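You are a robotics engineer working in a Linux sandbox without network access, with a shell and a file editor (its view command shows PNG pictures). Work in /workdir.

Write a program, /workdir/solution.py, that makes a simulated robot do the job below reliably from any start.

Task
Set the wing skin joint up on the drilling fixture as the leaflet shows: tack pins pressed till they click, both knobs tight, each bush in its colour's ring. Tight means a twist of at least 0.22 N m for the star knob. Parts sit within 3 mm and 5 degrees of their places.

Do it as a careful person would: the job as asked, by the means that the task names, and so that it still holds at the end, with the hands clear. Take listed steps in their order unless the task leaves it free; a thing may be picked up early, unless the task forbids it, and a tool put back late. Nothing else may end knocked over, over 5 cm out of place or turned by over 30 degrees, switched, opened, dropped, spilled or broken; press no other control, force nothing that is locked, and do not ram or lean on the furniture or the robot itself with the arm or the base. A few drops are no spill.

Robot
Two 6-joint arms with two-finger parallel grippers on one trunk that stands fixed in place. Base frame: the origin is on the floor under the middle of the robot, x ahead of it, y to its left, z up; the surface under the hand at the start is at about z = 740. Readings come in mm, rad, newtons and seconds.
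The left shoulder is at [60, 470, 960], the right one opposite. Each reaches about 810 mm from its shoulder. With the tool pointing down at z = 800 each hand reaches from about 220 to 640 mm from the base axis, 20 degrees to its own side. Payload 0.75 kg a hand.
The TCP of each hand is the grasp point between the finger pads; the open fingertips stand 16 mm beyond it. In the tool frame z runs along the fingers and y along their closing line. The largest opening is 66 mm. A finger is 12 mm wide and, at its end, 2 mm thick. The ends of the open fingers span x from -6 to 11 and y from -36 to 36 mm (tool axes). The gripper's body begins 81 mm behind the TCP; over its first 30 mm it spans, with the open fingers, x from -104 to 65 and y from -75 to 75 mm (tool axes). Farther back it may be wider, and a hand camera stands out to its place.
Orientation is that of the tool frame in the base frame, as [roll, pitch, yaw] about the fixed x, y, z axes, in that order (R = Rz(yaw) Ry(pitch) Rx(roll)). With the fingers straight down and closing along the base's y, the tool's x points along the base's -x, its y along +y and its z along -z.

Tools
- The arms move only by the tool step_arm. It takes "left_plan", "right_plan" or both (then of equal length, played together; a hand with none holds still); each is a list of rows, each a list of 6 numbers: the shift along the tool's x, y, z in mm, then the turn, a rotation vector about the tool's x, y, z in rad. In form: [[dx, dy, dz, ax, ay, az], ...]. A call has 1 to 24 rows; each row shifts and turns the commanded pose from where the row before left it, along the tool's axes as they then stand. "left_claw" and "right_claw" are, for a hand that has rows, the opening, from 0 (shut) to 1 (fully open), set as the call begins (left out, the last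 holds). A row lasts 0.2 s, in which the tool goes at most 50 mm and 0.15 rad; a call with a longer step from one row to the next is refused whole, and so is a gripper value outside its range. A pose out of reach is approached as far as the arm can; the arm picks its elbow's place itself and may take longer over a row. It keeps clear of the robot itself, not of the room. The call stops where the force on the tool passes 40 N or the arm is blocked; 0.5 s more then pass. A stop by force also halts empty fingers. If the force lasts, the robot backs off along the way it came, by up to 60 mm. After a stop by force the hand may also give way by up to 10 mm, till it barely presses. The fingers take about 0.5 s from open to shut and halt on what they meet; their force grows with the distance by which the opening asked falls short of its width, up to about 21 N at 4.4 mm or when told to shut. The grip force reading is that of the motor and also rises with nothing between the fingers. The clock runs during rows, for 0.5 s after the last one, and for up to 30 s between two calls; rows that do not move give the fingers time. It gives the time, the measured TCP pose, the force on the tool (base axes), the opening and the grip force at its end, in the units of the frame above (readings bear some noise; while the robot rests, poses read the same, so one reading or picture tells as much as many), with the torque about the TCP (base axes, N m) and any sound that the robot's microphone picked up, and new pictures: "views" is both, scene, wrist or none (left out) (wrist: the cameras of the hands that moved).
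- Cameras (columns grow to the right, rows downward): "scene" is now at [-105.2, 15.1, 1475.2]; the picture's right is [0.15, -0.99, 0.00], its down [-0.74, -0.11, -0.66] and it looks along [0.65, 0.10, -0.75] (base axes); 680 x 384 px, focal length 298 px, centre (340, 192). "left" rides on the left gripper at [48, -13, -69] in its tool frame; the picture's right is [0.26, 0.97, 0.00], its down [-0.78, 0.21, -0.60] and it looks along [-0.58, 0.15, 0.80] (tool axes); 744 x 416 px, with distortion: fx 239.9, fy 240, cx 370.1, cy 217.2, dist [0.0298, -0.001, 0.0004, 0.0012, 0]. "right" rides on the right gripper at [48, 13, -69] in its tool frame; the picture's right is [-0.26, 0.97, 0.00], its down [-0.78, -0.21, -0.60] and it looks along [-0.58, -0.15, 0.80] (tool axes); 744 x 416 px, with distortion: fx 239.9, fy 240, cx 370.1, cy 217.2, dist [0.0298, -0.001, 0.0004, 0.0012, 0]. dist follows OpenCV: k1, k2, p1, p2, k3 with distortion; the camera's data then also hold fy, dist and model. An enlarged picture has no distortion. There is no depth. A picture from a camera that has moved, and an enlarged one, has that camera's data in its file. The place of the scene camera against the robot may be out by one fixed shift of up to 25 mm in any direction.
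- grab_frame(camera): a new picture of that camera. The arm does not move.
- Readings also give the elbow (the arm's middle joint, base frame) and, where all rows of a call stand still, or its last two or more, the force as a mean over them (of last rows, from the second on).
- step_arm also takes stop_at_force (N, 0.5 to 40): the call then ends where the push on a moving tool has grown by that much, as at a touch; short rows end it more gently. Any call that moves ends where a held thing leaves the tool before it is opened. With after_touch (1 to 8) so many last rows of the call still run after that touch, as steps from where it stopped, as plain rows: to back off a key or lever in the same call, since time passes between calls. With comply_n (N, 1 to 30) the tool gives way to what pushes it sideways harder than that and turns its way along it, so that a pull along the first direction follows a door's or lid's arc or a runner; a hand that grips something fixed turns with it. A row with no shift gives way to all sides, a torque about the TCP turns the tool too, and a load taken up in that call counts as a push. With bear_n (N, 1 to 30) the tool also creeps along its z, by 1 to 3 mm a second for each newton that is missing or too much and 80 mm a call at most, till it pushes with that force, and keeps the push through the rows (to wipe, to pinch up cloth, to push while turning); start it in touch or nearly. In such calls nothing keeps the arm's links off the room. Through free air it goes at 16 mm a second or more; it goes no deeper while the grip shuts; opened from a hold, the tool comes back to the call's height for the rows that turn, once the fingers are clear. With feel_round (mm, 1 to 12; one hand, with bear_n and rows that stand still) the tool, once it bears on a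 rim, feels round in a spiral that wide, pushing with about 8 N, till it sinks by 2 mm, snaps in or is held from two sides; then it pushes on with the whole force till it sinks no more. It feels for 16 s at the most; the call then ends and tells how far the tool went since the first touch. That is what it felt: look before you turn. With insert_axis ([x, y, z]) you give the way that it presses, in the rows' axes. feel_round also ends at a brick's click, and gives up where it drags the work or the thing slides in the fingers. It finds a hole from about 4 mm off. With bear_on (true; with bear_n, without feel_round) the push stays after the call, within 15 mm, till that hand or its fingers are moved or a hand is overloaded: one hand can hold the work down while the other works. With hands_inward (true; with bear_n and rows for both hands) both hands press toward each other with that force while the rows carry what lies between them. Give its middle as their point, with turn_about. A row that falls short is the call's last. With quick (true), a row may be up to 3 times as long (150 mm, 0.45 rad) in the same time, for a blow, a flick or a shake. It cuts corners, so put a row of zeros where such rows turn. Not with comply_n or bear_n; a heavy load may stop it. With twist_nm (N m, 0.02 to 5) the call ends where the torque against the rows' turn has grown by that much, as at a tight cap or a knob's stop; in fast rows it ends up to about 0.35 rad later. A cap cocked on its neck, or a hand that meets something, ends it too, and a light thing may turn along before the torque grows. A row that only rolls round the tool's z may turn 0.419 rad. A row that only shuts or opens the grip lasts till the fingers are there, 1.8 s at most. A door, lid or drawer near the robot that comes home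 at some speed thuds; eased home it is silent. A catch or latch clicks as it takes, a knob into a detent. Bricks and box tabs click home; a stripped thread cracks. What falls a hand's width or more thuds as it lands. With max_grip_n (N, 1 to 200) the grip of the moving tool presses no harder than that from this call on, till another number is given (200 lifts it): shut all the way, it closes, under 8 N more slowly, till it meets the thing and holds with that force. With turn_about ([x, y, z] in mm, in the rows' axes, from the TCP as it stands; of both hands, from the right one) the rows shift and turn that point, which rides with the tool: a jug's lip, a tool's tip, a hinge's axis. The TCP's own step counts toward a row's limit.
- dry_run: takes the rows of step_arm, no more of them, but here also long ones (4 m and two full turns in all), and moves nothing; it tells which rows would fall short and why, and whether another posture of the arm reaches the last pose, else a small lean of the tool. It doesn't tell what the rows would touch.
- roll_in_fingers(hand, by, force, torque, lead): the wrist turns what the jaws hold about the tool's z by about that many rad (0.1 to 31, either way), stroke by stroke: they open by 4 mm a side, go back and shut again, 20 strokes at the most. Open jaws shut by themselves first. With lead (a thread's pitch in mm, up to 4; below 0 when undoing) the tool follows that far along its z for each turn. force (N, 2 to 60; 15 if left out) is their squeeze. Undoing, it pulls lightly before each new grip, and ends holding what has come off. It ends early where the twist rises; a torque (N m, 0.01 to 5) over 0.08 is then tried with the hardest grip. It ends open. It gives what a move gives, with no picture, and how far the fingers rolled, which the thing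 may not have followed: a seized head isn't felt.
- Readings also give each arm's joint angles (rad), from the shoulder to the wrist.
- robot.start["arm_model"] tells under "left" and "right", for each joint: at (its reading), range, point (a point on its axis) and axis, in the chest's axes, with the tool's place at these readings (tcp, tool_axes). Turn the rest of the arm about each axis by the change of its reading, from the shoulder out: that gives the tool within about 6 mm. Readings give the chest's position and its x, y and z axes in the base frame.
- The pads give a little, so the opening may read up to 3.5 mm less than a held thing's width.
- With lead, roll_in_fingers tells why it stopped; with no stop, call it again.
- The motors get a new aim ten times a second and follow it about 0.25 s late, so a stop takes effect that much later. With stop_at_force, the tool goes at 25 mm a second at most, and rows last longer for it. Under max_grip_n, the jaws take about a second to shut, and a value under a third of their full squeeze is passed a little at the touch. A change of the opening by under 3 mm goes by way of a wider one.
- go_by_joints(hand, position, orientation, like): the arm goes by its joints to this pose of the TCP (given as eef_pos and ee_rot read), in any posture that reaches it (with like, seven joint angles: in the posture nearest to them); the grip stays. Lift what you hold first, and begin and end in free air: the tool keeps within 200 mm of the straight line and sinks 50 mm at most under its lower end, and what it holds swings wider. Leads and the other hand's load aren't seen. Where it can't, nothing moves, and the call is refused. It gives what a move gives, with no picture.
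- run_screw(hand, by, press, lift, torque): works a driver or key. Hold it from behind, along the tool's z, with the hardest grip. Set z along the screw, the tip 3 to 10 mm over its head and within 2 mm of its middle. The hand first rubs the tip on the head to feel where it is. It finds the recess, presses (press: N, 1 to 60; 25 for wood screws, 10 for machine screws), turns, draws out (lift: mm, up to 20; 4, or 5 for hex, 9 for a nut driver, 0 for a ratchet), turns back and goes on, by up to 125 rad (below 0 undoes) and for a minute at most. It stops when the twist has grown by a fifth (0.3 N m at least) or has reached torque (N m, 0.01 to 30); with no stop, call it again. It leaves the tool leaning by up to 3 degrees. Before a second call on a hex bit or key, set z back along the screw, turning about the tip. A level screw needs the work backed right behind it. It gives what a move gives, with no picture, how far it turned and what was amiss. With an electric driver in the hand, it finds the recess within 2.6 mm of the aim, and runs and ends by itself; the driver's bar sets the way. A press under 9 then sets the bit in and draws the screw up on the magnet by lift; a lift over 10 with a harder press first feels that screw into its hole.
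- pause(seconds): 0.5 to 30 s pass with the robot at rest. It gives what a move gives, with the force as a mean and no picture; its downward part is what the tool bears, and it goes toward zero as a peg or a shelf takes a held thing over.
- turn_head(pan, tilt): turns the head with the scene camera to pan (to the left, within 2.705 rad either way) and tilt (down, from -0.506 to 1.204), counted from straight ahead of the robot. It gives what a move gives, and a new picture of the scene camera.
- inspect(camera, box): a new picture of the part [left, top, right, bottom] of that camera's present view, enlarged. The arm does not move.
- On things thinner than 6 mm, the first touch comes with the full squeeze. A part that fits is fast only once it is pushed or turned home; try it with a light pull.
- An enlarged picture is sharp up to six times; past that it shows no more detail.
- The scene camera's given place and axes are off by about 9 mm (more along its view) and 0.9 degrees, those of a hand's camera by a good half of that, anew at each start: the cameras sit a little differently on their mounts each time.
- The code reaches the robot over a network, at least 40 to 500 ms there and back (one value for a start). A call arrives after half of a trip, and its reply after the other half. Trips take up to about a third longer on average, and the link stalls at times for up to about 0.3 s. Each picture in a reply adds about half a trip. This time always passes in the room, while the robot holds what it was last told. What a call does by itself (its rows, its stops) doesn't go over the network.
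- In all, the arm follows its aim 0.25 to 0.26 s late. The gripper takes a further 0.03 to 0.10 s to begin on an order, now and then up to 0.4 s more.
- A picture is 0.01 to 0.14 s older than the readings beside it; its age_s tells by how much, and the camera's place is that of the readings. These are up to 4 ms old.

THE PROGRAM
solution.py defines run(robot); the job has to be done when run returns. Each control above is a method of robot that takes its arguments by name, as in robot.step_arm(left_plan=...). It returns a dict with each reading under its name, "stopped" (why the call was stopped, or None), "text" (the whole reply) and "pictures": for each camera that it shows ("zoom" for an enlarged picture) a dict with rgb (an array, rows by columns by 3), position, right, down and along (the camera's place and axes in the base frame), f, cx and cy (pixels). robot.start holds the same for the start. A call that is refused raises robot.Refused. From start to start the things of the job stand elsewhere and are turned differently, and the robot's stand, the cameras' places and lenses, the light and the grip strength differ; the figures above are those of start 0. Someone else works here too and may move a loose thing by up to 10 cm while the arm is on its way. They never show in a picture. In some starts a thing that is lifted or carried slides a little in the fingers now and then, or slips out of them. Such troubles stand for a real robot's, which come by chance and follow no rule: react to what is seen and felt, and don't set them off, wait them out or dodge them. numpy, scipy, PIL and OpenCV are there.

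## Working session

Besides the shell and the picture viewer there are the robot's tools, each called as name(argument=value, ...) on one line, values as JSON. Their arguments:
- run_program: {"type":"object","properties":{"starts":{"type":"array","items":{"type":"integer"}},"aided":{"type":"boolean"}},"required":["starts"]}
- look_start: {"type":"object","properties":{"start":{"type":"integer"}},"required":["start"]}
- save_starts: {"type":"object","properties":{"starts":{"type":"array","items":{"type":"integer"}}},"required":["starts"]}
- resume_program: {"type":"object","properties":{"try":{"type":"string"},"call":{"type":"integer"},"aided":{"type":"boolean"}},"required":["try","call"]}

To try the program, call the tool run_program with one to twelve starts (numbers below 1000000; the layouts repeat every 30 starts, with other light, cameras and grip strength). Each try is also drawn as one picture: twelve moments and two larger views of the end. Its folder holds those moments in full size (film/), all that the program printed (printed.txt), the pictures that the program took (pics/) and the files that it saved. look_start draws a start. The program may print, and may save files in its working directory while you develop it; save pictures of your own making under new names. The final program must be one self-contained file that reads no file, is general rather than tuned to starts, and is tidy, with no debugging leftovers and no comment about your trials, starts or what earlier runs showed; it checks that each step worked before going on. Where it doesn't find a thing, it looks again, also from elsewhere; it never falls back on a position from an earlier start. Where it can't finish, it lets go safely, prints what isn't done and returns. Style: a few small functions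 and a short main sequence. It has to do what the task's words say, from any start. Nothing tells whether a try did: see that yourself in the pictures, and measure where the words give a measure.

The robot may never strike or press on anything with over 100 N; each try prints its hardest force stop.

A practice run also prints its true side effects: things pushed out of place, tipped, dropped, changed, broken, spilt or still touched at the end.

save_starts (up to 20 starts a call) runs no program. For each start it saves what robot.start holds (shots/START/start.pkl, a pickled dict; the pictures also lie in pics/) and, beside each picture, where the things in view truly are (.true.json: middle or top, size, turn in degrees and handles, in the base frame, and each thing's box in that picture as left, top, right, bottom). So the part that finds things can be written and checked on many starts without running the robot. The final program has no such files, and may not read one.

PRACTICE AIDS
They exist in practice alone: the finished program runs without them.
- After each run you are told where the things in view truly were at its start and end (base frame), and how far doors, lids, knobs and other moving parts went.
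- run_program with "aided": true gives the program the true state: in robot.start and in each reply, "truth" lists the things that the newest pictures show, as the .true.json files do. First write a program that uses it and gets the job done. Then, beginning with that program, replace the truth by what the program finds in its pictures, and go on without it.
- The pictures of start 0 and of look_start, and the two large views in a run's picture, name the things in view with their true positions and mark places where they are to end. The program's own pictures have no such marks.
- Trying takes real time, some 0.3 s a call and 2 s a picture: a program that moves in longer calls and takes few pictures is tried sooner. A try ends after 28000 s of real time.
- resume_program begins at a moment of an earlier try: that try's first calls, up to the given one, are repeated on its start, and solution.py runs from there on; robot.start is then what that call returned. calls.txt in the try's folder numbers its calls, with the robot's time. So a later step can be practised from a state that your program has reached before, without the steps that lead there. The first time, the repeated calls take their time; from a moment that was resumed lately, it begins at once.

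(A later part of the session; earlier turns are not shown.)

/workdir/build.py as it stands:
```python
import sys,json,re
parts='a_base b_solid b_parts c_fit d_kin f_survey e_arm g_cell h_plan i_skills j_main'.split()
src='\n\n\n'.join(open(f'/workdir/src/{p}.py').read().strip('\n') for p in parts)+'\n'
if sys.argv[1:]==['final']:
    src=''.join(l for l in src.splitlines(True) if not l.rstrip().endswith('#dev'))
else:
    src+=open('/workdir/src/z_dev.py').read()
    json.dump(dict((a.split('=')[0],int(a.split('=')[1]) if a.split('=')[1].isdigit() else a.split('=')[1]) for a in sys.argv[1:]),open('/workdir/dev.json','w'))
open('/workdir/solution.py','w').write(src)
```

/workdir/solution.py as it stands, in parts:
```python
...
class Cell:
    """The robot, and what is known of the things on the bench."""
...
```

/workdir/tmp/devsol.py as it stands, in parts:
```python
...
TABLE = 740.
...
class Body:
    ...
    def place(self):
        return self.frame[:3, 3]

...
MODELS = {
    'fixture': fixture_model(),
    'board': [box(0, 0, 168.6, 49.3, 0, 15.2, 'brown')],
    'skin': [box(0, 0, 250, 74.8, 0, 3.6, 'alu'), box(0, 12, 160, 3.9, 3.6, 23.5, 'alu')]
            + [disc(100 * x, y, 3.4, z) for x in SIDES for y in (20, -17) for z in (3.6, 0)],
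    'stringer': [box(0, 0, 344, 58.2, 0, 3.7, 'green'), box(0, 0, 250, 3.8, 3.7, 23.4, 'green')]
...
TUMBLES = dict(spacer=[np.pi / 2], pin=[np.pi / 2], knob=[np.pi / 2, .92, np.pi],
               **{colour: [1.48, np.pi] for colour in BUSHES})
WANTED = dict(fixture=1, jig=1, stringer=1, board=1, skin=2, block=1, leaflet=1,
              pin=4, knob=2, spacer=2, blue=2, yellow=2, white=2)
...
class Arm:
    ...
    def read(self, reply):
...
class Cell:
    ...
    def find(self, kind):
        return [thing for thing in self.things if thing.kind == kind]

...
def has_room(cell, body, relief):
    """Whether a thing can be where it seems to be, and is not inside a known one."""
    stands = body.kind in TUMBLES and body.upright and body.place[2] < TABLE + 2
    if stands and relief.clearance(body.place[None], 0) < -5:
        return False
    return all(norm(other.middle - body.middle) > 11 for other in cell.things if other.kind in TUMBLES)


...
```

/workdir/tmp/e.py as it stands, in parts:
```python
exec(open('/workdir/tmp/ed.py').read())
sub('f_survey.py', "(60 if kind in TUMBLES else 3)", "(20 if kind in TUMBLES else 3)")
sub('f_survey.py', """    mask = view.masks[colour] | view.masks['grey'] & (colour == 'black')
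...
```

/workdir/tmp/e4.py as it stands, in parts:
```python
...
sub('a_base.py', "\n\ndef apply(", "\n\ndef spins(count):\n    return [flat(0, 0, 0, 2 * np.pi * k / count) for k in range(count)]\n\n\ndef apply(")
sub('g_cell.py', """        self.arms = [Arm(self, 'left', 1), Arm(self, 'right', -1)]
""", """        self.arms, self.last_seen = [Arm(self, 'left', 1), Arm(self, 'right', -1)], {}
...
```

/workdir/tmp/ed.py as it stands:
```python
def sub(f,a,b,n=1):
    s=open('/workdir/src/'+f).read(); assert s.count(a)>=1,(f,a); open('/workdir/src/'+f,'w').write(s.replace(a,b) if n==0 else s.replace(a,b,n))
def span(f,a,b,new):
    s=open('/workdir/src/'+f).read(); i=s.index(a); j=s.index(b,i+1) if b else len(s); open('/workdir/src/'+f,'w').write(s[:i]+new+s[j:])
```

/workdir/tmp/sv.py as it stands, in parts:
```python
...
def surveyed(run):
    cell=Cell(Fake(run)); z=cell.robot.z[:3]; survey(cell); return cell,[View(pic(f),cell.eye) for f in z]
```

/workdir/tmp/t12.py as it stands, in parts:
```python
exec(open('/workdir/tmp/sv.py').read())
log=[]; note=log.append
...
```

```bash
cd /workdir; python - <<'E'
exec(open('/workdir/tmp/ed.py').read())
sub('g_cell.py',"stands = body.kind in TUMBLES and body.upright and body.place[2] < TABLE + 2","stands = body.kind == 'knob' and body.upright and body.place[2] < TABLE + 2")
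E
python build.py && cp solution.py tmp/devsol.py && python build.py final
nproc
for r in 052_start28 052_start25 051_start50 050_start58 050_start59; do OMP_NUM_THREADS=1 python tmp/t12.py $r & done; wait
cat src/z_dev.py; diff old/v11/final_candidate.py solution.py; ls -la --time-style=full-iso runs/052_start2*/ | head -60
```

```text
2
050_start59 22 1 [[-212.0, -341.0], [-147.0, 454.0]] ['0.77', '0.75'] ranks [0, 1] 17s
051_start50 22 2 [[-195.0, -543.0], [-215.0, 493.0]] ['0.76', '0.66'] ranks [0, 1] 19s
050_start58 22 4 [[-60.0, 433.0], [37.0, -500.0]] ['0.64', '0.81'] ranks [0, 2] 20s
052_start25 22 4 [[-221.0, -471.0], [-197.0, 484.0]] ['0.72', '0.63'] ranks [0, 2] 22s
052_start28 21 438 [[-70.0, 431.0], [48.0, -499.0]] ['0.63', '0.80'] ranks [0, 1] 23s
   ghost 0.24 refind 0.76 [-0.  0.  0.] refind 0.66 [-0. -0.  0.]
   ghost 0.37 refind 0.75 [-0.  0.  0.] refind 0.63 [0. 0. 0.]


# ---- development aids
import pickle as _pk, time as _tm, sys as _sys, types as _ty, os as _os, json as _js
np.set_printoptions(precision=3, suppress=True, linewidth=200)
_m = _sys.modules['sol'] = _ty.ModuleType('sol')
for _n, _c in list(globals().items()):
    if isinstance(_c, type) and _c.__module__ == Body.__module__ and _n != 'Body':
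        setattr(_m, _n, _c)
_m.Body = Body
for _c in list(vars(_m).values()):
    if isinstance(_c, type): _c.__module__ = 'sol'
Cell.__getstate__ = lambda self: {k: v for k, v in self.__dict__.items() if k not in ('robot', 'reply')}
View.__getstate__ = lambda self: {k: v for k, v in self.__dict__.items() if k not in ('smooth', 'masks')}
def _set(self, d):
    self.__dict__.update(d); self.smooth = cv2.GaussianBlur(self.rgb.astype(np.float32), (0, 0), .8)
View.__setstate__ = _set
DEV = dict(n=0, t=0, t0=_tm.time(), on=False, cfg={})
class Logged:
    def __init__(self, robot):
        self.r = robot; self.Refused = robot.Refused; self.start = self.last = robot.start; self.f = open('log.pkl', 'wb')
    def __getattr__(self, name):
        def call(**kw):
            DEV['n'] += 1
            if _tm.time() - DEV['t0'] > 60 * DEV['cfg'].get('minutes', 999): raise Trouble('dev time is up')
            rep = getattr(self.r, name)(**kw)
            DEV['t'] = rep.get('time_s', DEV['t'])
            _pk.dump((name, kw, {k: v for k, v in rep.items() if k != 'pictures'}, DEV['n']), self.f); self.f.flush()
            if rep.get('stopped'): note(f'   stopped: {rep["stopped"][:110]}')
            if name == 'go_by_joints': note(f'   anchor {np.round(np.subtract(rep[kw["hand"] + "_eef_pos"], self.last[kw["hand"] + "_eef_pos"]), 1)} F {self.last[kw["hand"] + "_ft_force"]} -> {rep[kw["hand"] + "_ft_force"]}')
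            if 'left_eef_pos' in rep: self.last = rep
            extra = [l for l in rep['text'].split('\n') if not l.startswith(('left_', 'right_', 'time_s', 'chest', 'head pan', 'stopped', 'stops so far')) and 'joints allow' not in l]
            if extra and name not in ('inspect', 'turn_head'): note(f'   text: {" / ".join(extra)[:300]}')
            return rep
        return call
def note(text):
    if DEV['on']: DEV['out'].write(f'{DEV["n"]:4d} {DEV["t"]:6.0f} {_tm.time() - DEV["t0"]:5.0f} {text}\n')
    else: print(text)
def dev_start(robot):
    DEV['out'] = open('out.txt', 'w', buffering=1); DEV['on'] = True; _os.makedirs('dbg', exist_ok=True)
    DEV['cfg'] = _js.load(open('/workdir/dev.json'))
    start = _os.getcwd().split('start')[-1]
    DEV['cfg'].update({k.split('@')[0]: v for k, v in DEV['cfg'].items() if k.endswith('@' + start)})
    return Logged(robot)
def overlay(fit, k=0, s=1):
    e = fit.edges[k]; im = cv2.resize(e.view.rgb, None, fx=s, fy=s, interpolation=cv2.INTER_CUBIC)
    for p, ok in zip(e.pixels, fit.found[sum(len(d.pixels) for d in fit.edges[:k]):]):
        cv2.circle(im, tuple(np.rint(((p + .5) * s - .5) * 8).astype(int)), 8, (0, 255, 0) if ok else (255, 0, 255), -1, cv2.LINE_AA, 3)
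    return im
def show(fit):
    note('look ' + ' '.join(f'{str(b.kind)[:8]} {fit.support(b):.2f}/{fit.found[fit.owner == b].sum()}' for b in fit.bodies if (fit.owner == b).any()) + f' |x| {norm(fit.x):.1f}')
    if DEV['on']:
        ims = [cv2.resize(overlay(fit, k), (744, 417)) for k in range(len(fit.views))]
        cv2.imwrite(f'dbg/{DEV["n"]:04d}.jpg', np.hstack(ims)[..., ::-1], [1, 92])
def snapshot(cell, *more):
    if DEV['on']: _pk.dump((cell, *more), open(f'dbg/{DEV["n"]:04d}.pkl', 'wb'))
def dev_go(cell, todo):
    _pk.dump(cell, open(f'state{DEV["n"]:04d}_{len(todo)}.pkl', 'wb'))
def dev_look(cell, arm, seat):
    part = arm.held
    fit = cell.look(arm, focus(part, part.frame), [part, cell.things[0]] + cell.placed, {part: in_hand(arm, 2, 5)}, from_head=True)
    g = min((gap(part.frame, seat.frame @ s) for s in spins(72)), key=lambda g: norm(g[3:]))
    note(f'   devlook miss {g[:3].round(1)} {(g[3:] * 1e3).round()} in hand {gap(fit.first[part], part.local).round(3)}'); fit.undo()

def report(arm, goal, tag):
    part = arm.held; h = LONG.get(part.kind, 0); pts = np.array([(-h, 0, 0), (h, 0, 0)])
    e = apply(inv(goal) @ part.frame, pts) - pts
    r = turn_of((inv(goal) @ part.frame)[:3, :3])
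    note(f'@ {tag} s {e[0, 0]:.1f} l {e[:, 1].round(1)} z {e[:, 2].round(1)} roll {r[0]:.2f} {r[1]:.2f} F {(arm.force @ goal[:3, :3]).round(1)}')

_run, _insert, _persist = run, insert, persist
def insert(cell, arm, seat):
    drops = DEV.setdefault('drops', [d.split(':') for d in DEV['cfg'].get('drop', '').split(',')])
    drop = next((d for d in drops if d[0] == arm.held.kind), None)
    if drop and seat.support is cell.things[0]:
        drops.remove(drop); over = int(drop[1]); part = arm.held; rnd = np.random.default_rng(DEV['n'] + DEV['cfg'].get('seed', 0))
        if part.kind in LONG:
            goal = shifted(seat.frame @ aim(cell, arm, seat), UP * (seat.entry + 15)) @ inv(part.local)
            frames = arm.route(goal); far = [norm((f @ part.local)[:2, 3] - seat.frame[:2, 3]) for f in frames]
            want = rnd.uniform(25, min(125, far[0] * .75))
            arm.travel(frames[int(np.argmin(np.abs(np.array(far) - want)))])
            arm.grip(66); arm.grip(0); arm.goal = arm.home
            raise Trouble(f'dev drop {part.kind} at {part.place.round()}')
        spot = seat.frame[:3, 3] + np.r_[rnd.uniform(-1, 1, 2) * 35, 0] if over else part.place * (1, 1, 0) + np.r_[rnd.uniform(-1, 1, 2) * 25, TABLE]
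        hand = arm.hand.frame if not over else seat.frame @ aim(cell, arm, seat) @ inv(part.local)
        hand = hand @ pose(axes=turn((rnd.uniform(-.15, .15), rnd.uniform(-.25, .05), 0)))
        arm.travel(shifted(hand, spot + UP * (over + 60) - (hand @ part.local)[:3, 3]))
        arm.grip(66); arm.grip(0); arm.goal = arm.home
        raise Trouble(f'dev drop {part.kind} at {part.place.round()}')
    _insert(cell, arm, seat)
def persist(cell, step, *arguments):
    if step is tighten and arguments[0] not in cell.things: return
    try:
        if step is fill and arguments[0].kind in LONG and arguments[0].kind in DEV['cfg'].get('drop', ''):
            before = len(DEV.get('drops', [0] * 99))
            try: return _persist(cell, step, *arguments)
            except Trouble:
                if before - len(DEV.get('drops', [0] * 99)) < 2: raise
        return _persist(cell, step, *arguments)
    except Trouble as trouble:
        if 'drop' not in DEV['cfg'] or step not in (fill, tighten) or arguments[-1].kind in LONG: raise
        note('!! GAVE UP'); print('gave up', arguments[-1].kind, trouble)
        return Body(arguments[-1].kind, arguments[-1].frame)
def run(robot):
    cfg = _js.load(open('/workdir/dev.json'))
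    if 'snap' in cfg:
        robot = dev_start(robot); cell = _pk.load(open('/workdir/runs/' + cfg['snap'], 'rb'))[0]; cell.robot = robot
        DEV['n'] = int(cfg['snap'][-8:-4])
        for arm in cell.arms: note(f'replay off {np.subtract(robot.start[arm.name + "_eef_pos"], arm.reading[:3, 3]).round(1)}'); arm.read(robot.start)
        return exec(open('/workdir/' + cfg['script']).read(), {**globals(), 'cell': cell, 'robot': robot})
    if 'state' not in cfg: return _run(robot)
    robot = dev_start(robot); cell = _pk.load(open('/workdir/runs/' + cfg['state'], 'rb')); cell.robot = robot
    DEV['n'] = cfg.get('call', int(cfg['state'].split('state')[1][:4]))
    todo = list(leaflet_order(cell))[-int(cfg['state'].split('_')[-1][:-4]):][:cfg.get('count', 99)]
    try:
        if 'call' in cfg:
            for arm in cell.arms: arm.read(robot.start); arm.anchor()
            clear_hands(cell); review(cell)
        for seat in todo:
            dev_go(cell, todo[todo.index(seat):])
            cell.placed.append(persist(cell, fill, seat))
            if seat.kind == 'knob' and not cfg.get('loose'): persist(cell, tighten, cell.placed[-1], seat)
    except Trouble as trouble: print('Not done', trouble)
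    clear_hands(cell)
668,669c668,669
<     """The pixels of a colour that no known thing accounts for."""
<     mask = view.masks[colour] | view.masks['grey'] & (colour == 'black')
---
>     """The pixels of a colour that no known thing accounts for. Where the light catches it, black looks grey."""
>     mask = view.masks[colour] | (view.masks['grey'] | view.masks['steel']) & (colour == 'black')
715c715
<     while len(frames) < (14 if kind in TUMBLES else 3) and best.max() > .15:
---
>     while len(frames) < (20 if kind in TUMBLES else 3) and best.max() > .15:
1152a1153,1160
> def has_room(cell, body, relief):
>     """Whether a thing can be where it seems to be, and is not inside a known one."""
>     stands = body.kind == 'knob' and body.upright and body.place[2] < TABLE + 2
>     if stands and relief.clearance(body.place[None], 0) < -5:
>         return False
>     return all(norm(other.middle - body.middle) > 11 for other in cell.things if other.kind in TUMBLES)
> 
> 
1169c1177
<             if all(norm(other.middle - body.middle) > 11 for other in cell.things if other.kind in TUMBLES):
---
>             if has_room(cell, body, relief):
runs/052_start25/:
total 1584
drwxr-xr-x   4 agent agent    4096 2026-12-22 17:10:43.405881640 +0000 .
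drwxr-xr-x 127 agent agent    4096 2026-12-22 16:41:31.609817613 +0000 ..
-rw-r--r--   1 agent agent   12526 1970-01-01 00:00:00.000000000 +0000 calls.txt
drwxr-xr-x   2 agent agent    4096 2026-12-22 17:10:43.333881637 +0000 film
-rw-r--r--   1 agent agent 1466717 1970-01-01 00:00:00.000000000 +0000 film.png
drwxr-xr-x   2 agent agent   12288 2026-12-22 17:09:53.493530697 +0000 pics
-rw-r--r--   1 agent agent     355 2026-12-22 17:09:53.949879832 +0000 printed.txt
-rw-r--r--   1 agent agent  102872 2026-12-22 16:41:30.665729284 +0000 solution.py

runs/052_start26/:
total 1556
drwxr-xr-x   4 agent agent    4096 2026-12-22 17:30:35.637925215 +0000 .
drwxr-xr-x 127 agent agent    4096 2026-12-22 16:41:31.609817613 +0000 ..
-rw-r--r--   1 agent agent   20352 1970-01-01 00:00:00.000000000 +0000 calls.txt
drwxr-xr-x   2 agent agent    4096 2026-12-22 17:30:35.253925201 +0000 film
-rw-r--r--   1 agent agent 1432532 1970-01-01 00:00:00.000000000 +0000 film.png
drwxr-xr-x   2 agent agent   16384 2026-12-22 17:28:59.725921710 +0000 pics
-rw-r--r--   1 agent agent      79 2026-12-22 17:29:00.777921748 +0000 printed.txt
-rw-r--r--   1 agent agent  102872 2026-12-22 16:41:31.471369716 +0000 solution.py

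runs/052_start28/:
total 1612
drwxr-xr-x   4 agent agent    4096 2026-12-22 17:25:24.481913843 +0000 .
drwxr-xr-x 127 agent agent    4096 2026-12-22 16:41:31.609817613 +0000 ..
-rw-r--r--   1 agent agent   19072 1970-01-01 00:00:00.000000000 +0000 calls.txt
drwxr-xr-x   2 agent agent    4096 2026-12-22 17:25:24.413913840 +0000 film
-rw-r--r--   1 agent agent 1481416 1970-01-01 00:00:00.000000000 +0000 film.png
drwxr-xr-x   2 agent agent   20480 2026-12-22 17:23:55.600512894 +0000 pics
-rw-r--r--   1 agent agent     126 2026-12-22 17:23:56.261910618 +0000 printed.txt
-rw-r--r--   1 agent agent  102872 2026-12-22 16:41:30.569969310 +0000 solution.py

runs/052_start29/:
total 1548
drwxr-xr-x   4 agent agent    4096 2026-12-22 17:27:30.141918435 +0000 .
drwxr-xr-x 127 agent agent    4096 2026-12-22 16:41:31.609817613 +0000 ..
-rw-r--r--   1 agent agent   18742 1970-01-01 00:00:00.000000000 +0000 calls.txt
drwxr-xr-x   2 agent agent    4096 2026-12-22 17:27:30.077918433 +0000 film
-rw-r--r--   1 agent agent 1416156 1970-01-01 00:00:00.000000000 +0000 film.png
drwxr-xr-x   2 agent agent   20480 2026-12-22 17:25:59.907003445 +0000 pics
-rw-r--r--   1 agent agent      79 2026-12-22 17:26:00.565915161 +0000 printed.txt
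-rw-r--r--   1 agent agent  102872 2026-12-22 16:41:31.614849847 +0000 solution.py
```

```bash
cd /workdir; sed -n 660,728p solution.py; grep -n "unexplained" solution.py; tail -32 solution.py; grep -n "^import\|^from\|def call\|self.robot\.\|robot\.\w*(" solution.py
```

```text
        for solid in body.solids:
            corners = apply(body.frame, solid.points)
            if ((corners - view.camera.place) @ view.camera.frame[:3, 2] > 5).all():
                paint(covered[solid.colour], view.project(corners), 1)
    return covered


def unexplained(view, scene, colour):
    """The pixels of a colour that no known thing accounts for. Where the light catches it, black looks grey."""
    mask = view.masks[colour] | (view.masks['grey'] | view.masks['steel']) & (colour == 'black')
    for name, area in painted(view, scene).items():
        anything = name in (colour, 'paper', 'black') or colour == 'print'
        mask = mask & ~((cv2.dilate(area, np.ones((3, 3))) > 0) & (view.masks[name] | anything))
    return mask.astype(np.float32)


def colour_map(views, scene, colour, heights, cell):
    """From above: where something unknown of a colour may reach through the given heights."""
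    xs, ys = (corner + np.arange(0, size, cell) for corner, size in zip(MAP_CORNER, MAP_SIZE))
    points = np.stack(np.broadcast_arrays(xs[None], ys[:, None], TABLE + np.reshape(heights, (-1, 1, 1))), -1)
    found = np.zeros(points.shape[1:3], np.float32)
    for view in views:
        mask = unexplained(view, scene, colour)
        layers = [cv2.remap(mask, layer[..., 0], layer[..., 1], cv2.INTER_LINEAR)
                  for layer in view.project(points).astype(np.float32)]
        found = np.maximum(found, np.min(layers, axis=0))
    return found


def stencil(shape, frame, cell):
    """A filter that answers to the colour of the shape's first solid, with none of it around."""
    reach = int(max(norm(apply(frame, solid.points)[:, :2], axis=1).max() for solid in shape) / cell) + 5
    inside, whole = np.zeros((2, 2 * reach + 1, 2 * reach + 1), np.float32)
    for solid in sorted(shape, key=lambda solid: apply(frame, solid.points)[:, 2].max()):
        corners = apply(frame, solid.points)[:, :2] / cell + reach
        paint(inside, corners, float(solid.colour == shape[0].colour))
        paint(whole, corners, 1)
    around = cv2.dilate(whole, np.ones((9, 9))) - cv2.dilate(whole, np.ones((3, 3)))
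    return inside / inside.sum() - .6 * around / around.sum()


def guesses(kind, views, scene, region):
    """The frames on the bench where a thing of this kind is most likely to stand."""
    shape = [box(0, 20, 426, 40, -1, 0, 'print')] if kind == 'leaflet' else MODELS[kind]
    main = shape[0]
    cell = 4 if main.reach > 50 else 2
    seen = colour_map(views, scene, main.colour, np.percentile(main.points[:, 2], (0, 100)), cell)
    yaws = np.arange(0, 2 * np.pi / TURNS[kind], .1 if cell > 2 else .26) if kind in TURNS else [0.]
    if kind == 'leaflet':
        yaws = -np.pi / 2 + np.arange(-.5, .5, .03)
    scores = np.array([cv2.filter2D(seen, -1, stencil(shape, flat(0, 0, 0, yaw), cell),
                                    borderType=cv2.BORDER_CONSTANT) for yaw in yaws])
    best, frames = np.ascontiguousarray(scores.max(0)), []
    places = MAP_CORNER + cell * np.stack(np.indices(best.shape)[::-1], -1)
    best[((places < region[0]) | (places > region[1])).any(-1)] = 0
    while len(frames) < (20 if kind in TUMBLES else 3) and best.max() > .15:
        at = np.unravel_index(best.argmax(), best.shape)
        frames.append(flat(*places[at], TABLE, yaws[scores[:, at[0], at[1]].argmax()]))
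        best[norm(places - places[at], axis=-1) < max(14, main.reach / 4)] = 0
    return frames


def patches(kind, views, scene, region):
    """Places in line with the largest unexplained patches of a small part's colour, each with its camera's place."""
    found = []
    for view in views:
        highlight = np.ones((int(3 * view.f / (view.camera.place[2] - TABLE)) * 2 + 1,) * 2)
        mask = cv2.morphologyEx(unexplained(view, scene, MODELS[kind][0].colour), cv2.MORPH_CLOSE, highlight)
        mask = cv2.morphologyEx(mask, cv2.MORPH_OPEN, np.ones((3, 3)))
667:def unexplained(view, scene, colour):
682:        mask = unexplained(view, scene, colour)
723:    """Places in line with the largest unexplained patches of a small part's colour, each with its camera's place."""
727:        mask = cv2.morphologyEx(unexplained(view, scene, MODELS[kind][0].colour), cv2.MORPH_CLOSE, highlight)
760:    return cv2.GaussianBlur(unexplained(view, scene, MODELS[kind][0].colour) - ~doubtful, (0, 0), 2)
                arm.shunned.append(arm.goal)
            clear_hands(cell)
            review(cell)
    raise Trouble('too many mishaps')


def prepare(cell):
    for arm in cell.arms:
        arm.anchor()
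        calibrate_camera(cell, arm)
    survey(cell)
    for arm in cell.arms[::-1]:
        persist(cell, calibrate_arm, arm)
        park(cell, arm)


def run(robot):
    cell, todo = Cell(robot), None
    try:
        prepare(cell)
        persist(cell, fetch_early)
        todo = list(leaflet_order(cell))
        while todo:
            seat = todo[0]
            cell.placed.append(persist(cell, fill, seat))
            if seat.kind == 'knob':
                persist(cell, tighten, cell.placed[-1], seat)
            todo.pop(0)
        print('The joint is set up.')
    except Trouble as trouble:
        print(f'Not done: {", ".join(seat.kind for seat in todo) if todo else "the whole job"} ({trouble}).')
    clear_hands(cell)
6:import contextlib
7:import functools
8:import itertools
9:import operator
11:import cv2
12:import numpy as np
13:from scipy.ndimage import gaussian_filter1d, maximum_filter1d
14:from scipy.spatial import ConvexHull
15:from scipy.spatial.transform import Rotation
1066:    def call(self, control, **arguments):
1069:        except self.robot.Refused as refusal:
1102:        return View(self.robot.inspect(camera=name, box=box)['pictures']['zoom'], camera)
```

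```bash
cd /workdir; python - <<'E'
exec(open('/workdir/tmp/ed.py').read())
sub('f_survey.py',"(20 if kind in TUMBLES else 3)","(14 if kind in TUMBLES else 3)")
E
python build.py && cp solution.py tmp/devsol.py && python build.py final
for r in 052_start28 052_start25; do OMP_NUM_THREADS=1 python tmp/t12.py $r & done; wait; cat tmp/sv.py; sed -n 1064,1078p solution.py; grep -n "^def survey" -A32 solution.py; grep -n "'black'" solution.py
```

```text
052_start25 22 4 [[-221.0, -471.0], [-197.0, 484.0]] ['0.72', '0.63'] ranks [0, 2] 8s
052_start28 21 438 [[-70.0, 431.0], [48.0, -499.0]] ['0.63', '0.80'] ranks [0, 1] 8s
   ghost 0.37 refind 0.75 [-0.  0.  0.] refind 0.63 [0. 0. 0.]
import sys,time,pickle,glob,os,json
exec(open('/workdir/tmp/base.py').read().replace("/workdir/solution.py","/workdir/tmp/devsol.py"))
from PIL import Image
def pic(f):
    d=json.load(open(f[:-3]+'json')); d['rgb']=np.array(Image.open(f).convert('RGB')); return d
def files(run): return sorted(glob.glob(f'/workdir/runs/{run}/pics/*.png'),key=lambda f:int(os.path.basename(f).split('_')[0]))
class Fake:
    Refused=KeyError
    def __init__(s,run):
        s.start=pickle.load(open('/workdir/shots/0/start.pkl','rb')); fs=files(run)
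        k=[i for i,f in enumerate(fs) if f.endswith('scene.png')][1]; s.scene=fs[k]; s.z=[f for f in fs[k:] if 'zoom' in f]
        for n,y in(('left',500),('right',-500)): s.start[n+'_eef_pos']=[340,y,1060]
    def turn_head(s,**k): return {**s.start,'pictures':{'scene':pic(s.scene)}}
    def inspect(s,**k): return {'pictures':{'zoom':pic(s.z.pop(0))}}
def surveyed(run):
    cell=Cell(Fake(run)); z=cell.robot.z[:3]; survey(cell); return cell,[View(pic(f),cell.eye) for f in z]
        self.arms, self.last_seen = [Arm(self, 'left', 1), Arm(self, 'right', -1)], {}

    def call(self, control, **arguments):
        try:
            self.reply = getattr(self.robot, control)(**arguments)
        except self.robot.Refused as refusal:
            raise Trouble(f'{control} was refused: {refusal}') from None
        self.heard += str(self.reply.get('heard', ''))
        for arm in self.arms:
            arm.read(self.reply)
        return self.reply

    @property
    def fixture(self):
        return self.things[0]
1222:def survey(cell):
1223-    """Finds everything on the bench; the large things' known sizes correct the head camera's tilt and height."""
1224-    views = find_fixture(cell)
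1225-    for rounds, kinds in ((2, list(WANTED)[:6]), (0, WANTED)):
1226-        free = {cell.eye: loose((0, 0, 12), (.8, .8, 0)), **{thing: resting(thing, 10, 1) for thing in cell.things}}
1227-        Fit(views, cell.things, cell.scene(), free, rounds)
1228-        find_missing(cell, views, kinds)
1229-
1230-
1231-def calibrate_camera(cell, arm):
1232-    """Finds a hand camera's place on the hand from two sights of the fingers, against another background if need be."""
1233-    arm.travel(arm.home, WIDEST)
1234-    prior, good = loose((4.5, 4.5, 8), .5, arm.camera.frame[:3, :3]), 0
1235-    for tries, opening in enumerate((WIDEST, 24) * 4):
1236-        arm.grip(opening)
1237-        view = cell.view(around(arm.hand.place, 45), arm)
1238-        view.smooth = np.maximum(view.smooth, 70)
1239-        fit = Fit([view], arm.fingers, arm.fingers, {arm.camera: prior})
1240-        for seed in range(1, 12):
1241-            if fit.support() < .88:
1242-                fit = fit.again(seed)
1243-        if fit.support() > .7:
1244-            prior, good = np.linalg.cholesky(fit.spread(arm.camera)), good + 1
1245-        else:
1246-            fit.undo()
1247-            arm.travel(shifted(arm.home, (20 + 15 * tries, (-70 - 20 * tries) * arm.side, 0)))
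1248-        if good == 2:
1249-            return park(cell, arm)
1250-    raise Trouble(f'the {arm.name} camera does not make the fingers out')
1251-
1252-
1253-def calibrate_arm(cell, arm):
1254-    """Learns an arm's errors from its sight of the fixture in several postures."""
265:    return ([Hull(apply(flat(0, 0, 0, k * np.pi / 3), corners), 'black') for k in range(6)]
274:    return [Hull([*tip, *middle], 'black'), Hull(root, 'black', False)]
296:    'palm': [box(0, 0, 50, 150, -115, -81, 'black', False), box(50, 0, 30, 56, -111, -62, 'black', False),
297:             box(-62, 0, 84, 50, -150, -81, 'black', False), box(0, 0, 64, 64, -230, -110, 'black', False)],
298:    'link': [box(0, 0, 76, 76, -30, 330, 'black', False)],
669:    mask = view.masks[colour] | (view.masks['grey'] | view.masks['steel']) & (colour == 'black')
671:        anything = name in (colour, 'paper', 'black') or colour == 'print'
759:    doubtful = np.any([view.masks[solid.colour] for solid in MODELS[kind]] + [painted(view, scene)['black']], axis=0)
```

```bash
cd /workdir; cat > tmp/t13.py <<'E'
import sys
src=open('/workdir/tmp/sv.py').read()
if sys.argv[1]=='old': src=src.replace('/workdir/tmp/devsol.py','/workdir/old/v11/final_candidate.py')
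exec(src)
log=[]; note=log.append
cell,views=surveyed('052_start28')
print(sys.argv[1],len(cell.things),[k for k in WANTED if len(cell.find(k))<WANTED[k]],[l[:70] for l in log if 'bush' in l and l.startswith('find')],{k:MODELS[k][0].colour for k in WANTED})
E
for v in old new; do OMP_NUM_THREADS=1 python tmp/t13.py $v & done; wait; cat runs/052_start28/printed.txt; grep -n "find_missing" solution.py
```

```text
new 21 ['white'] [] {'fixture': 'plate', 'jig': 'red', 'stringer': 'green', 'board': 'brown', 'skin': 'alu', 'block': 'grey', 'leaflet': 'paper', 'pin': 'copper', 'knob': 'black', 'spacer': 'brass', 'blue': 'blue', 'yellow': 'yellow', 'white': 'white'}
old 21 ['white'] [] {'fixture': 'plate', 'jig': 'red', 'stringer': 'green', 'board': 'brown', 'skin': 'alu', 'block': 'grey', 'leaflet': 'paper', 'pin': 'copper', 'knob': 'black', 'spacer': 'brass', 'blue': 'blue', 'yellow': 'yellow', 'white': 'white'}
Mishap: the spacer is not seen in the fingers.
A knob is tight at 0.43 N m.
A knob is tight at 0.41 N m.
The joint is set up.
1184:def find_missing(cell, views, kinds, fallen=False):
1204:            find_missing(cell, fit.views, [kind], True)
1216:        find_missing(cell, views, ['fixture'])
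1228:        find_missing(cell, views, kinds)
2080:    find_missing(cell, views, WANTED, True)
```

```bash
cd /workdir; python build.py final; mkdir -p old/v12; cp solution.py old/v12/final_candidate.py; cp -r src old/v12/; awk 'length>120' solution.py | wc -l; grep -c '#dev' solution.py
echo $(( $(date -d '18:25:00' +%s) - $(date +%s) - 20 )) > limit.txt
cat >> solution.py <<'E'


# ---- practice only: a limit on real time
import time as _tm
_end, _call = _tm.time() + float(open('/workdir/limit.txt').read()), Cell.call
def _limited(self, control, **arguments):
    if _tm.time() > _end:
        raise RuntimeError('practice time is up')
    return _call(self, control, **arguments)
Cell.call = _limited
E
python -c "import solution; print('ok')"; cat limit.txt
```

```text
0
0
ok
2338
```

run_program(starts=[85])

```text
start 85: the program crashed; ended at 2227 s after 830 calls; force stops 1, the hardest at 40 N; side effects: dj knob0 is still touched; picture: runs/053_start85/film.png
truly, at the start (base frame, mm): backing board middle [314.0, 352.0, 748.0], turned -82.0 degrees; skin panel middle [501.0, 342.0, 752.0], turned -13.0 degrees; skin panel middle [600.0, 489.0, 752.0], turned -171.0 degrees; primed splice stringer middle [338.0, 44.0, 752.0], turned -83.0 degrees; drill jig bar middle [466.0, -216.0, 746.0], turned 0.0 degrees; blue slip bush middle [601.0, -24.0, 761.0], turned -34.0 degrees; blue slip bush middle [613.0, -511.0, 761.0], turned -155.0 degrees; yellow slip bush middle [595.0, -146.0, 761.0], turned 122.0 degrees; yellow slip bush middle [413.0, -500.0, 761.0], turned -77.0 degrees; white slip bush middle [613.0, -421.0, 761.0], turned -92.0 degrees; white slip bush middle [378.0, -286.0, 761.0], turned -9.0 degrees; brass spacer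 middle [388.0, -381.0, 752.0], turned 83.0 degrees; brass spacer middle [316.0, -295.0, 752.0], turned 7.0 degrees; copper tack pin middle [479.0, -283.0, 784.0], turned -94.0 degrees; copper tack pin middle [475.0, -332.0, 784.0], turned -94.0 degrees; copper tack pin middle [525.0, -286.0, 784.0], turned -94.0 degrees
truly, at the end (base frame, mm): backing board middle [500.0, 39.0, 760.0], turned -90.0 degrees; skin panel middle [538.0, 40.0, 780.0], turned -90.0 degrees; skin panel middle [462.0, 40.0, 780.0], turned 90.0 degrees; primed splice stringer middle [500.0, 40.0, 784.0], turned -90.0 degrees; drill jig bar middle [500.0, 40.0, 806.0], turned 90.0 degrees; blue slip bush middle [527.0, -563.0, 761.0], turned -159.0 degrees; blue slip bush middle [613.0, -511.0, 761.0], turned -155.0 degrees; yellow slip bush middle [595.0, -146.0, 761.0], turned 122.0 degrees; yellow slip bush middle [413.0, -500.0, 761.0], turned -77.0 degrees; white slip bush middle [613.0, -421.0, 761.0], turned -92.0 degrees; white slip bush middle [378.0, -286.0, 761.0], turned -9.0 degrees; brass spacer middle [501.0, -115.0, 788.0], turned 114.0 degrees; brass spacer middle [501.0, 195.0, 788.0], turned 113.0 degrees; copper tack pin middle [479.0, 140.0, 788.0], turned -31.0 degrees; copper tack pin middle [479.0, -60.0, 789.0], turned -47.0 degrees; copper tack pin middle [521.0, 140.0, 788.0], turned -19.0 degrees
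Mishap: the left arm stopped: stopped in row 17 (left hand): the force on the tool passed its limit at 40 N (the readings are from after the stop); the commanded pose is now the measured one.
Mishap: the stringer does not come up.
A knob is tight at 0.41 N m.
Traceback (most recent call last):
  File "solution.py", line 2117, in run
    persist(cell, tighten, cell.placed[-1], seat)
    ~~~~~~~^^^^^^^^^^^^^^^^^^^^^^^^^^^^^^^^^^^^^^
  File "solution.py", line 2087, in persist
    return step(cell, *arguments)
  File "solution.py", line 1867, in tighten
    runs, twist = stroke(arm, knob, slowly=height - count * HALF_PITCH < 1.5)
                  ~~~~~~^^^^^^^^^^^^^^^^^^^^^^^^^^^^^^^^^^^^^^^^^^^^^^^^^^^^^
  File "solution.py", line 1844, in stroke
    stopped = arm.roll(np.pi, 72 if slowly else 23, twist_nm=.25)
  File "solution.py", line 1054, in roll
    return self.send([self.command @ flat(0, 0, 0, angle * (k + 1) / rows) for k in range(rows)], **options)
           ~~~~~~~~~^^^^^^^^^^^^^^^^^^^^^^^^^^^^^^^^^^^^^^^^^^^^^^^^^^^^^^^^^^^^^^^^^^^^^^^^^^^^^^^^^^^^^^^^
  File "solution.py", line 965, in send
    self.anchor()
    ~~~~~~~~~~~^^
  File "solution.py", line 932, in anchor
    self.cell.call('go_by_joints', hand=self.name, position=self.command[:3, 3].tolist(), like=self.angles,
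    ~~~~~~~~~~~~~~^^^^^^^^^^^^^^^^^^^^^^^^^^^^^^^^^^^^^^^^^^^^^^^^^^^^^^^^^^^^^^^^^^^^^^^^^^^^^^^^^^^^^^^^^
  File "solution.py", line 2130, in _limited
    raise RuntimeError('practice time is up')
RuntimeError: practice time is up
```

```bash
cd /workdir; cp old/v12/final_candidate.py solution.py; python -c "import solution; print('ok')"; grep -c "open(\|#dev\|practice" solution.py; tail -4 solution.py; ls -d runs/053*; cat runs/053*/printed.txt
```

```text
ok
0
        print('The joint is set up.')
    except Trouble as trouble:
        print(f'Not done: {", ".join(seat.kind for seat in todo) if todo else "the whole job"} ({trouble}).')
    clear_hands(cell)
runs/053_start85
Mishap: the left arm stopped: stopped in row 17 (left hand): the force on the tool passed its limit at 40 N (the readings are from after the stop); the commanded pose is now the measured one.
Mishap: the stringer does not come up.
A knob is tight at 0.41 N m.
Traceback (most recent call last):
  File "solution.py", line 2117, in run
    persist(cell, tighten, cell.placed[-1], seat)
    ~~~~~~~^^^^^^^^^^^^^^^^^^^^^^^^^^^^^^^^^^^^^^
  File "solution.py", line 2087, in persist
    return step(cell, *arguments)
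  File "solution.py", line 1867, in tighten
    runs, twist = stroke(arm, knob, slowly=height - count * HALF_PITCH < 1.5)
                  ~~~~~~^^^^^^^^^^^^^^^^^^^^^^^^^^^^^^^^^^^^^^^^^^^^^^^^^^^^^
  File "solution.py", line 1844, in stroke
    stopped = arm.roll(np.pi, 72 if slowly else 23, twist_nm=.25)
  File "solution.py", line 1054, in roll
    return self.send([self.command @ flat(0, 0, 0, angle * (k + 1) / rows) for k in range(rows)], **options)
           ~~~~~~~~~^^^^^^^^^^^^^^^^^^^^^^^^^^^^^^^^^^^^^^^^^^^^^^^^^^^^^^^^^^^^^^^^^^^^^^^^^^^^^^^^^^^^^^^^
  File "solution.py", line 965, in send
    self.anchor()
    ~~~~~~~~~~~^^
  File "solution.py", line 932, in anchor
    self.cell.call('go_by_joints', hand=self.name, position=self.command[:3, 3].tolist(), like=self.angles,
    ~~~~~~~~~~~~~~^^^^^^^^^^^^^^^^^^^^^^^^^^^^^^^^^^^^^^^^^^^^^^^^^^^^^^^^^^^^^^^^^^^^^^^^^^^^^^^^^^^^^^^^^
  File "solution.py", line 2130, in _limited
    raise RuntimeError('practice time is up')
RuntimeError: practice time is up
```

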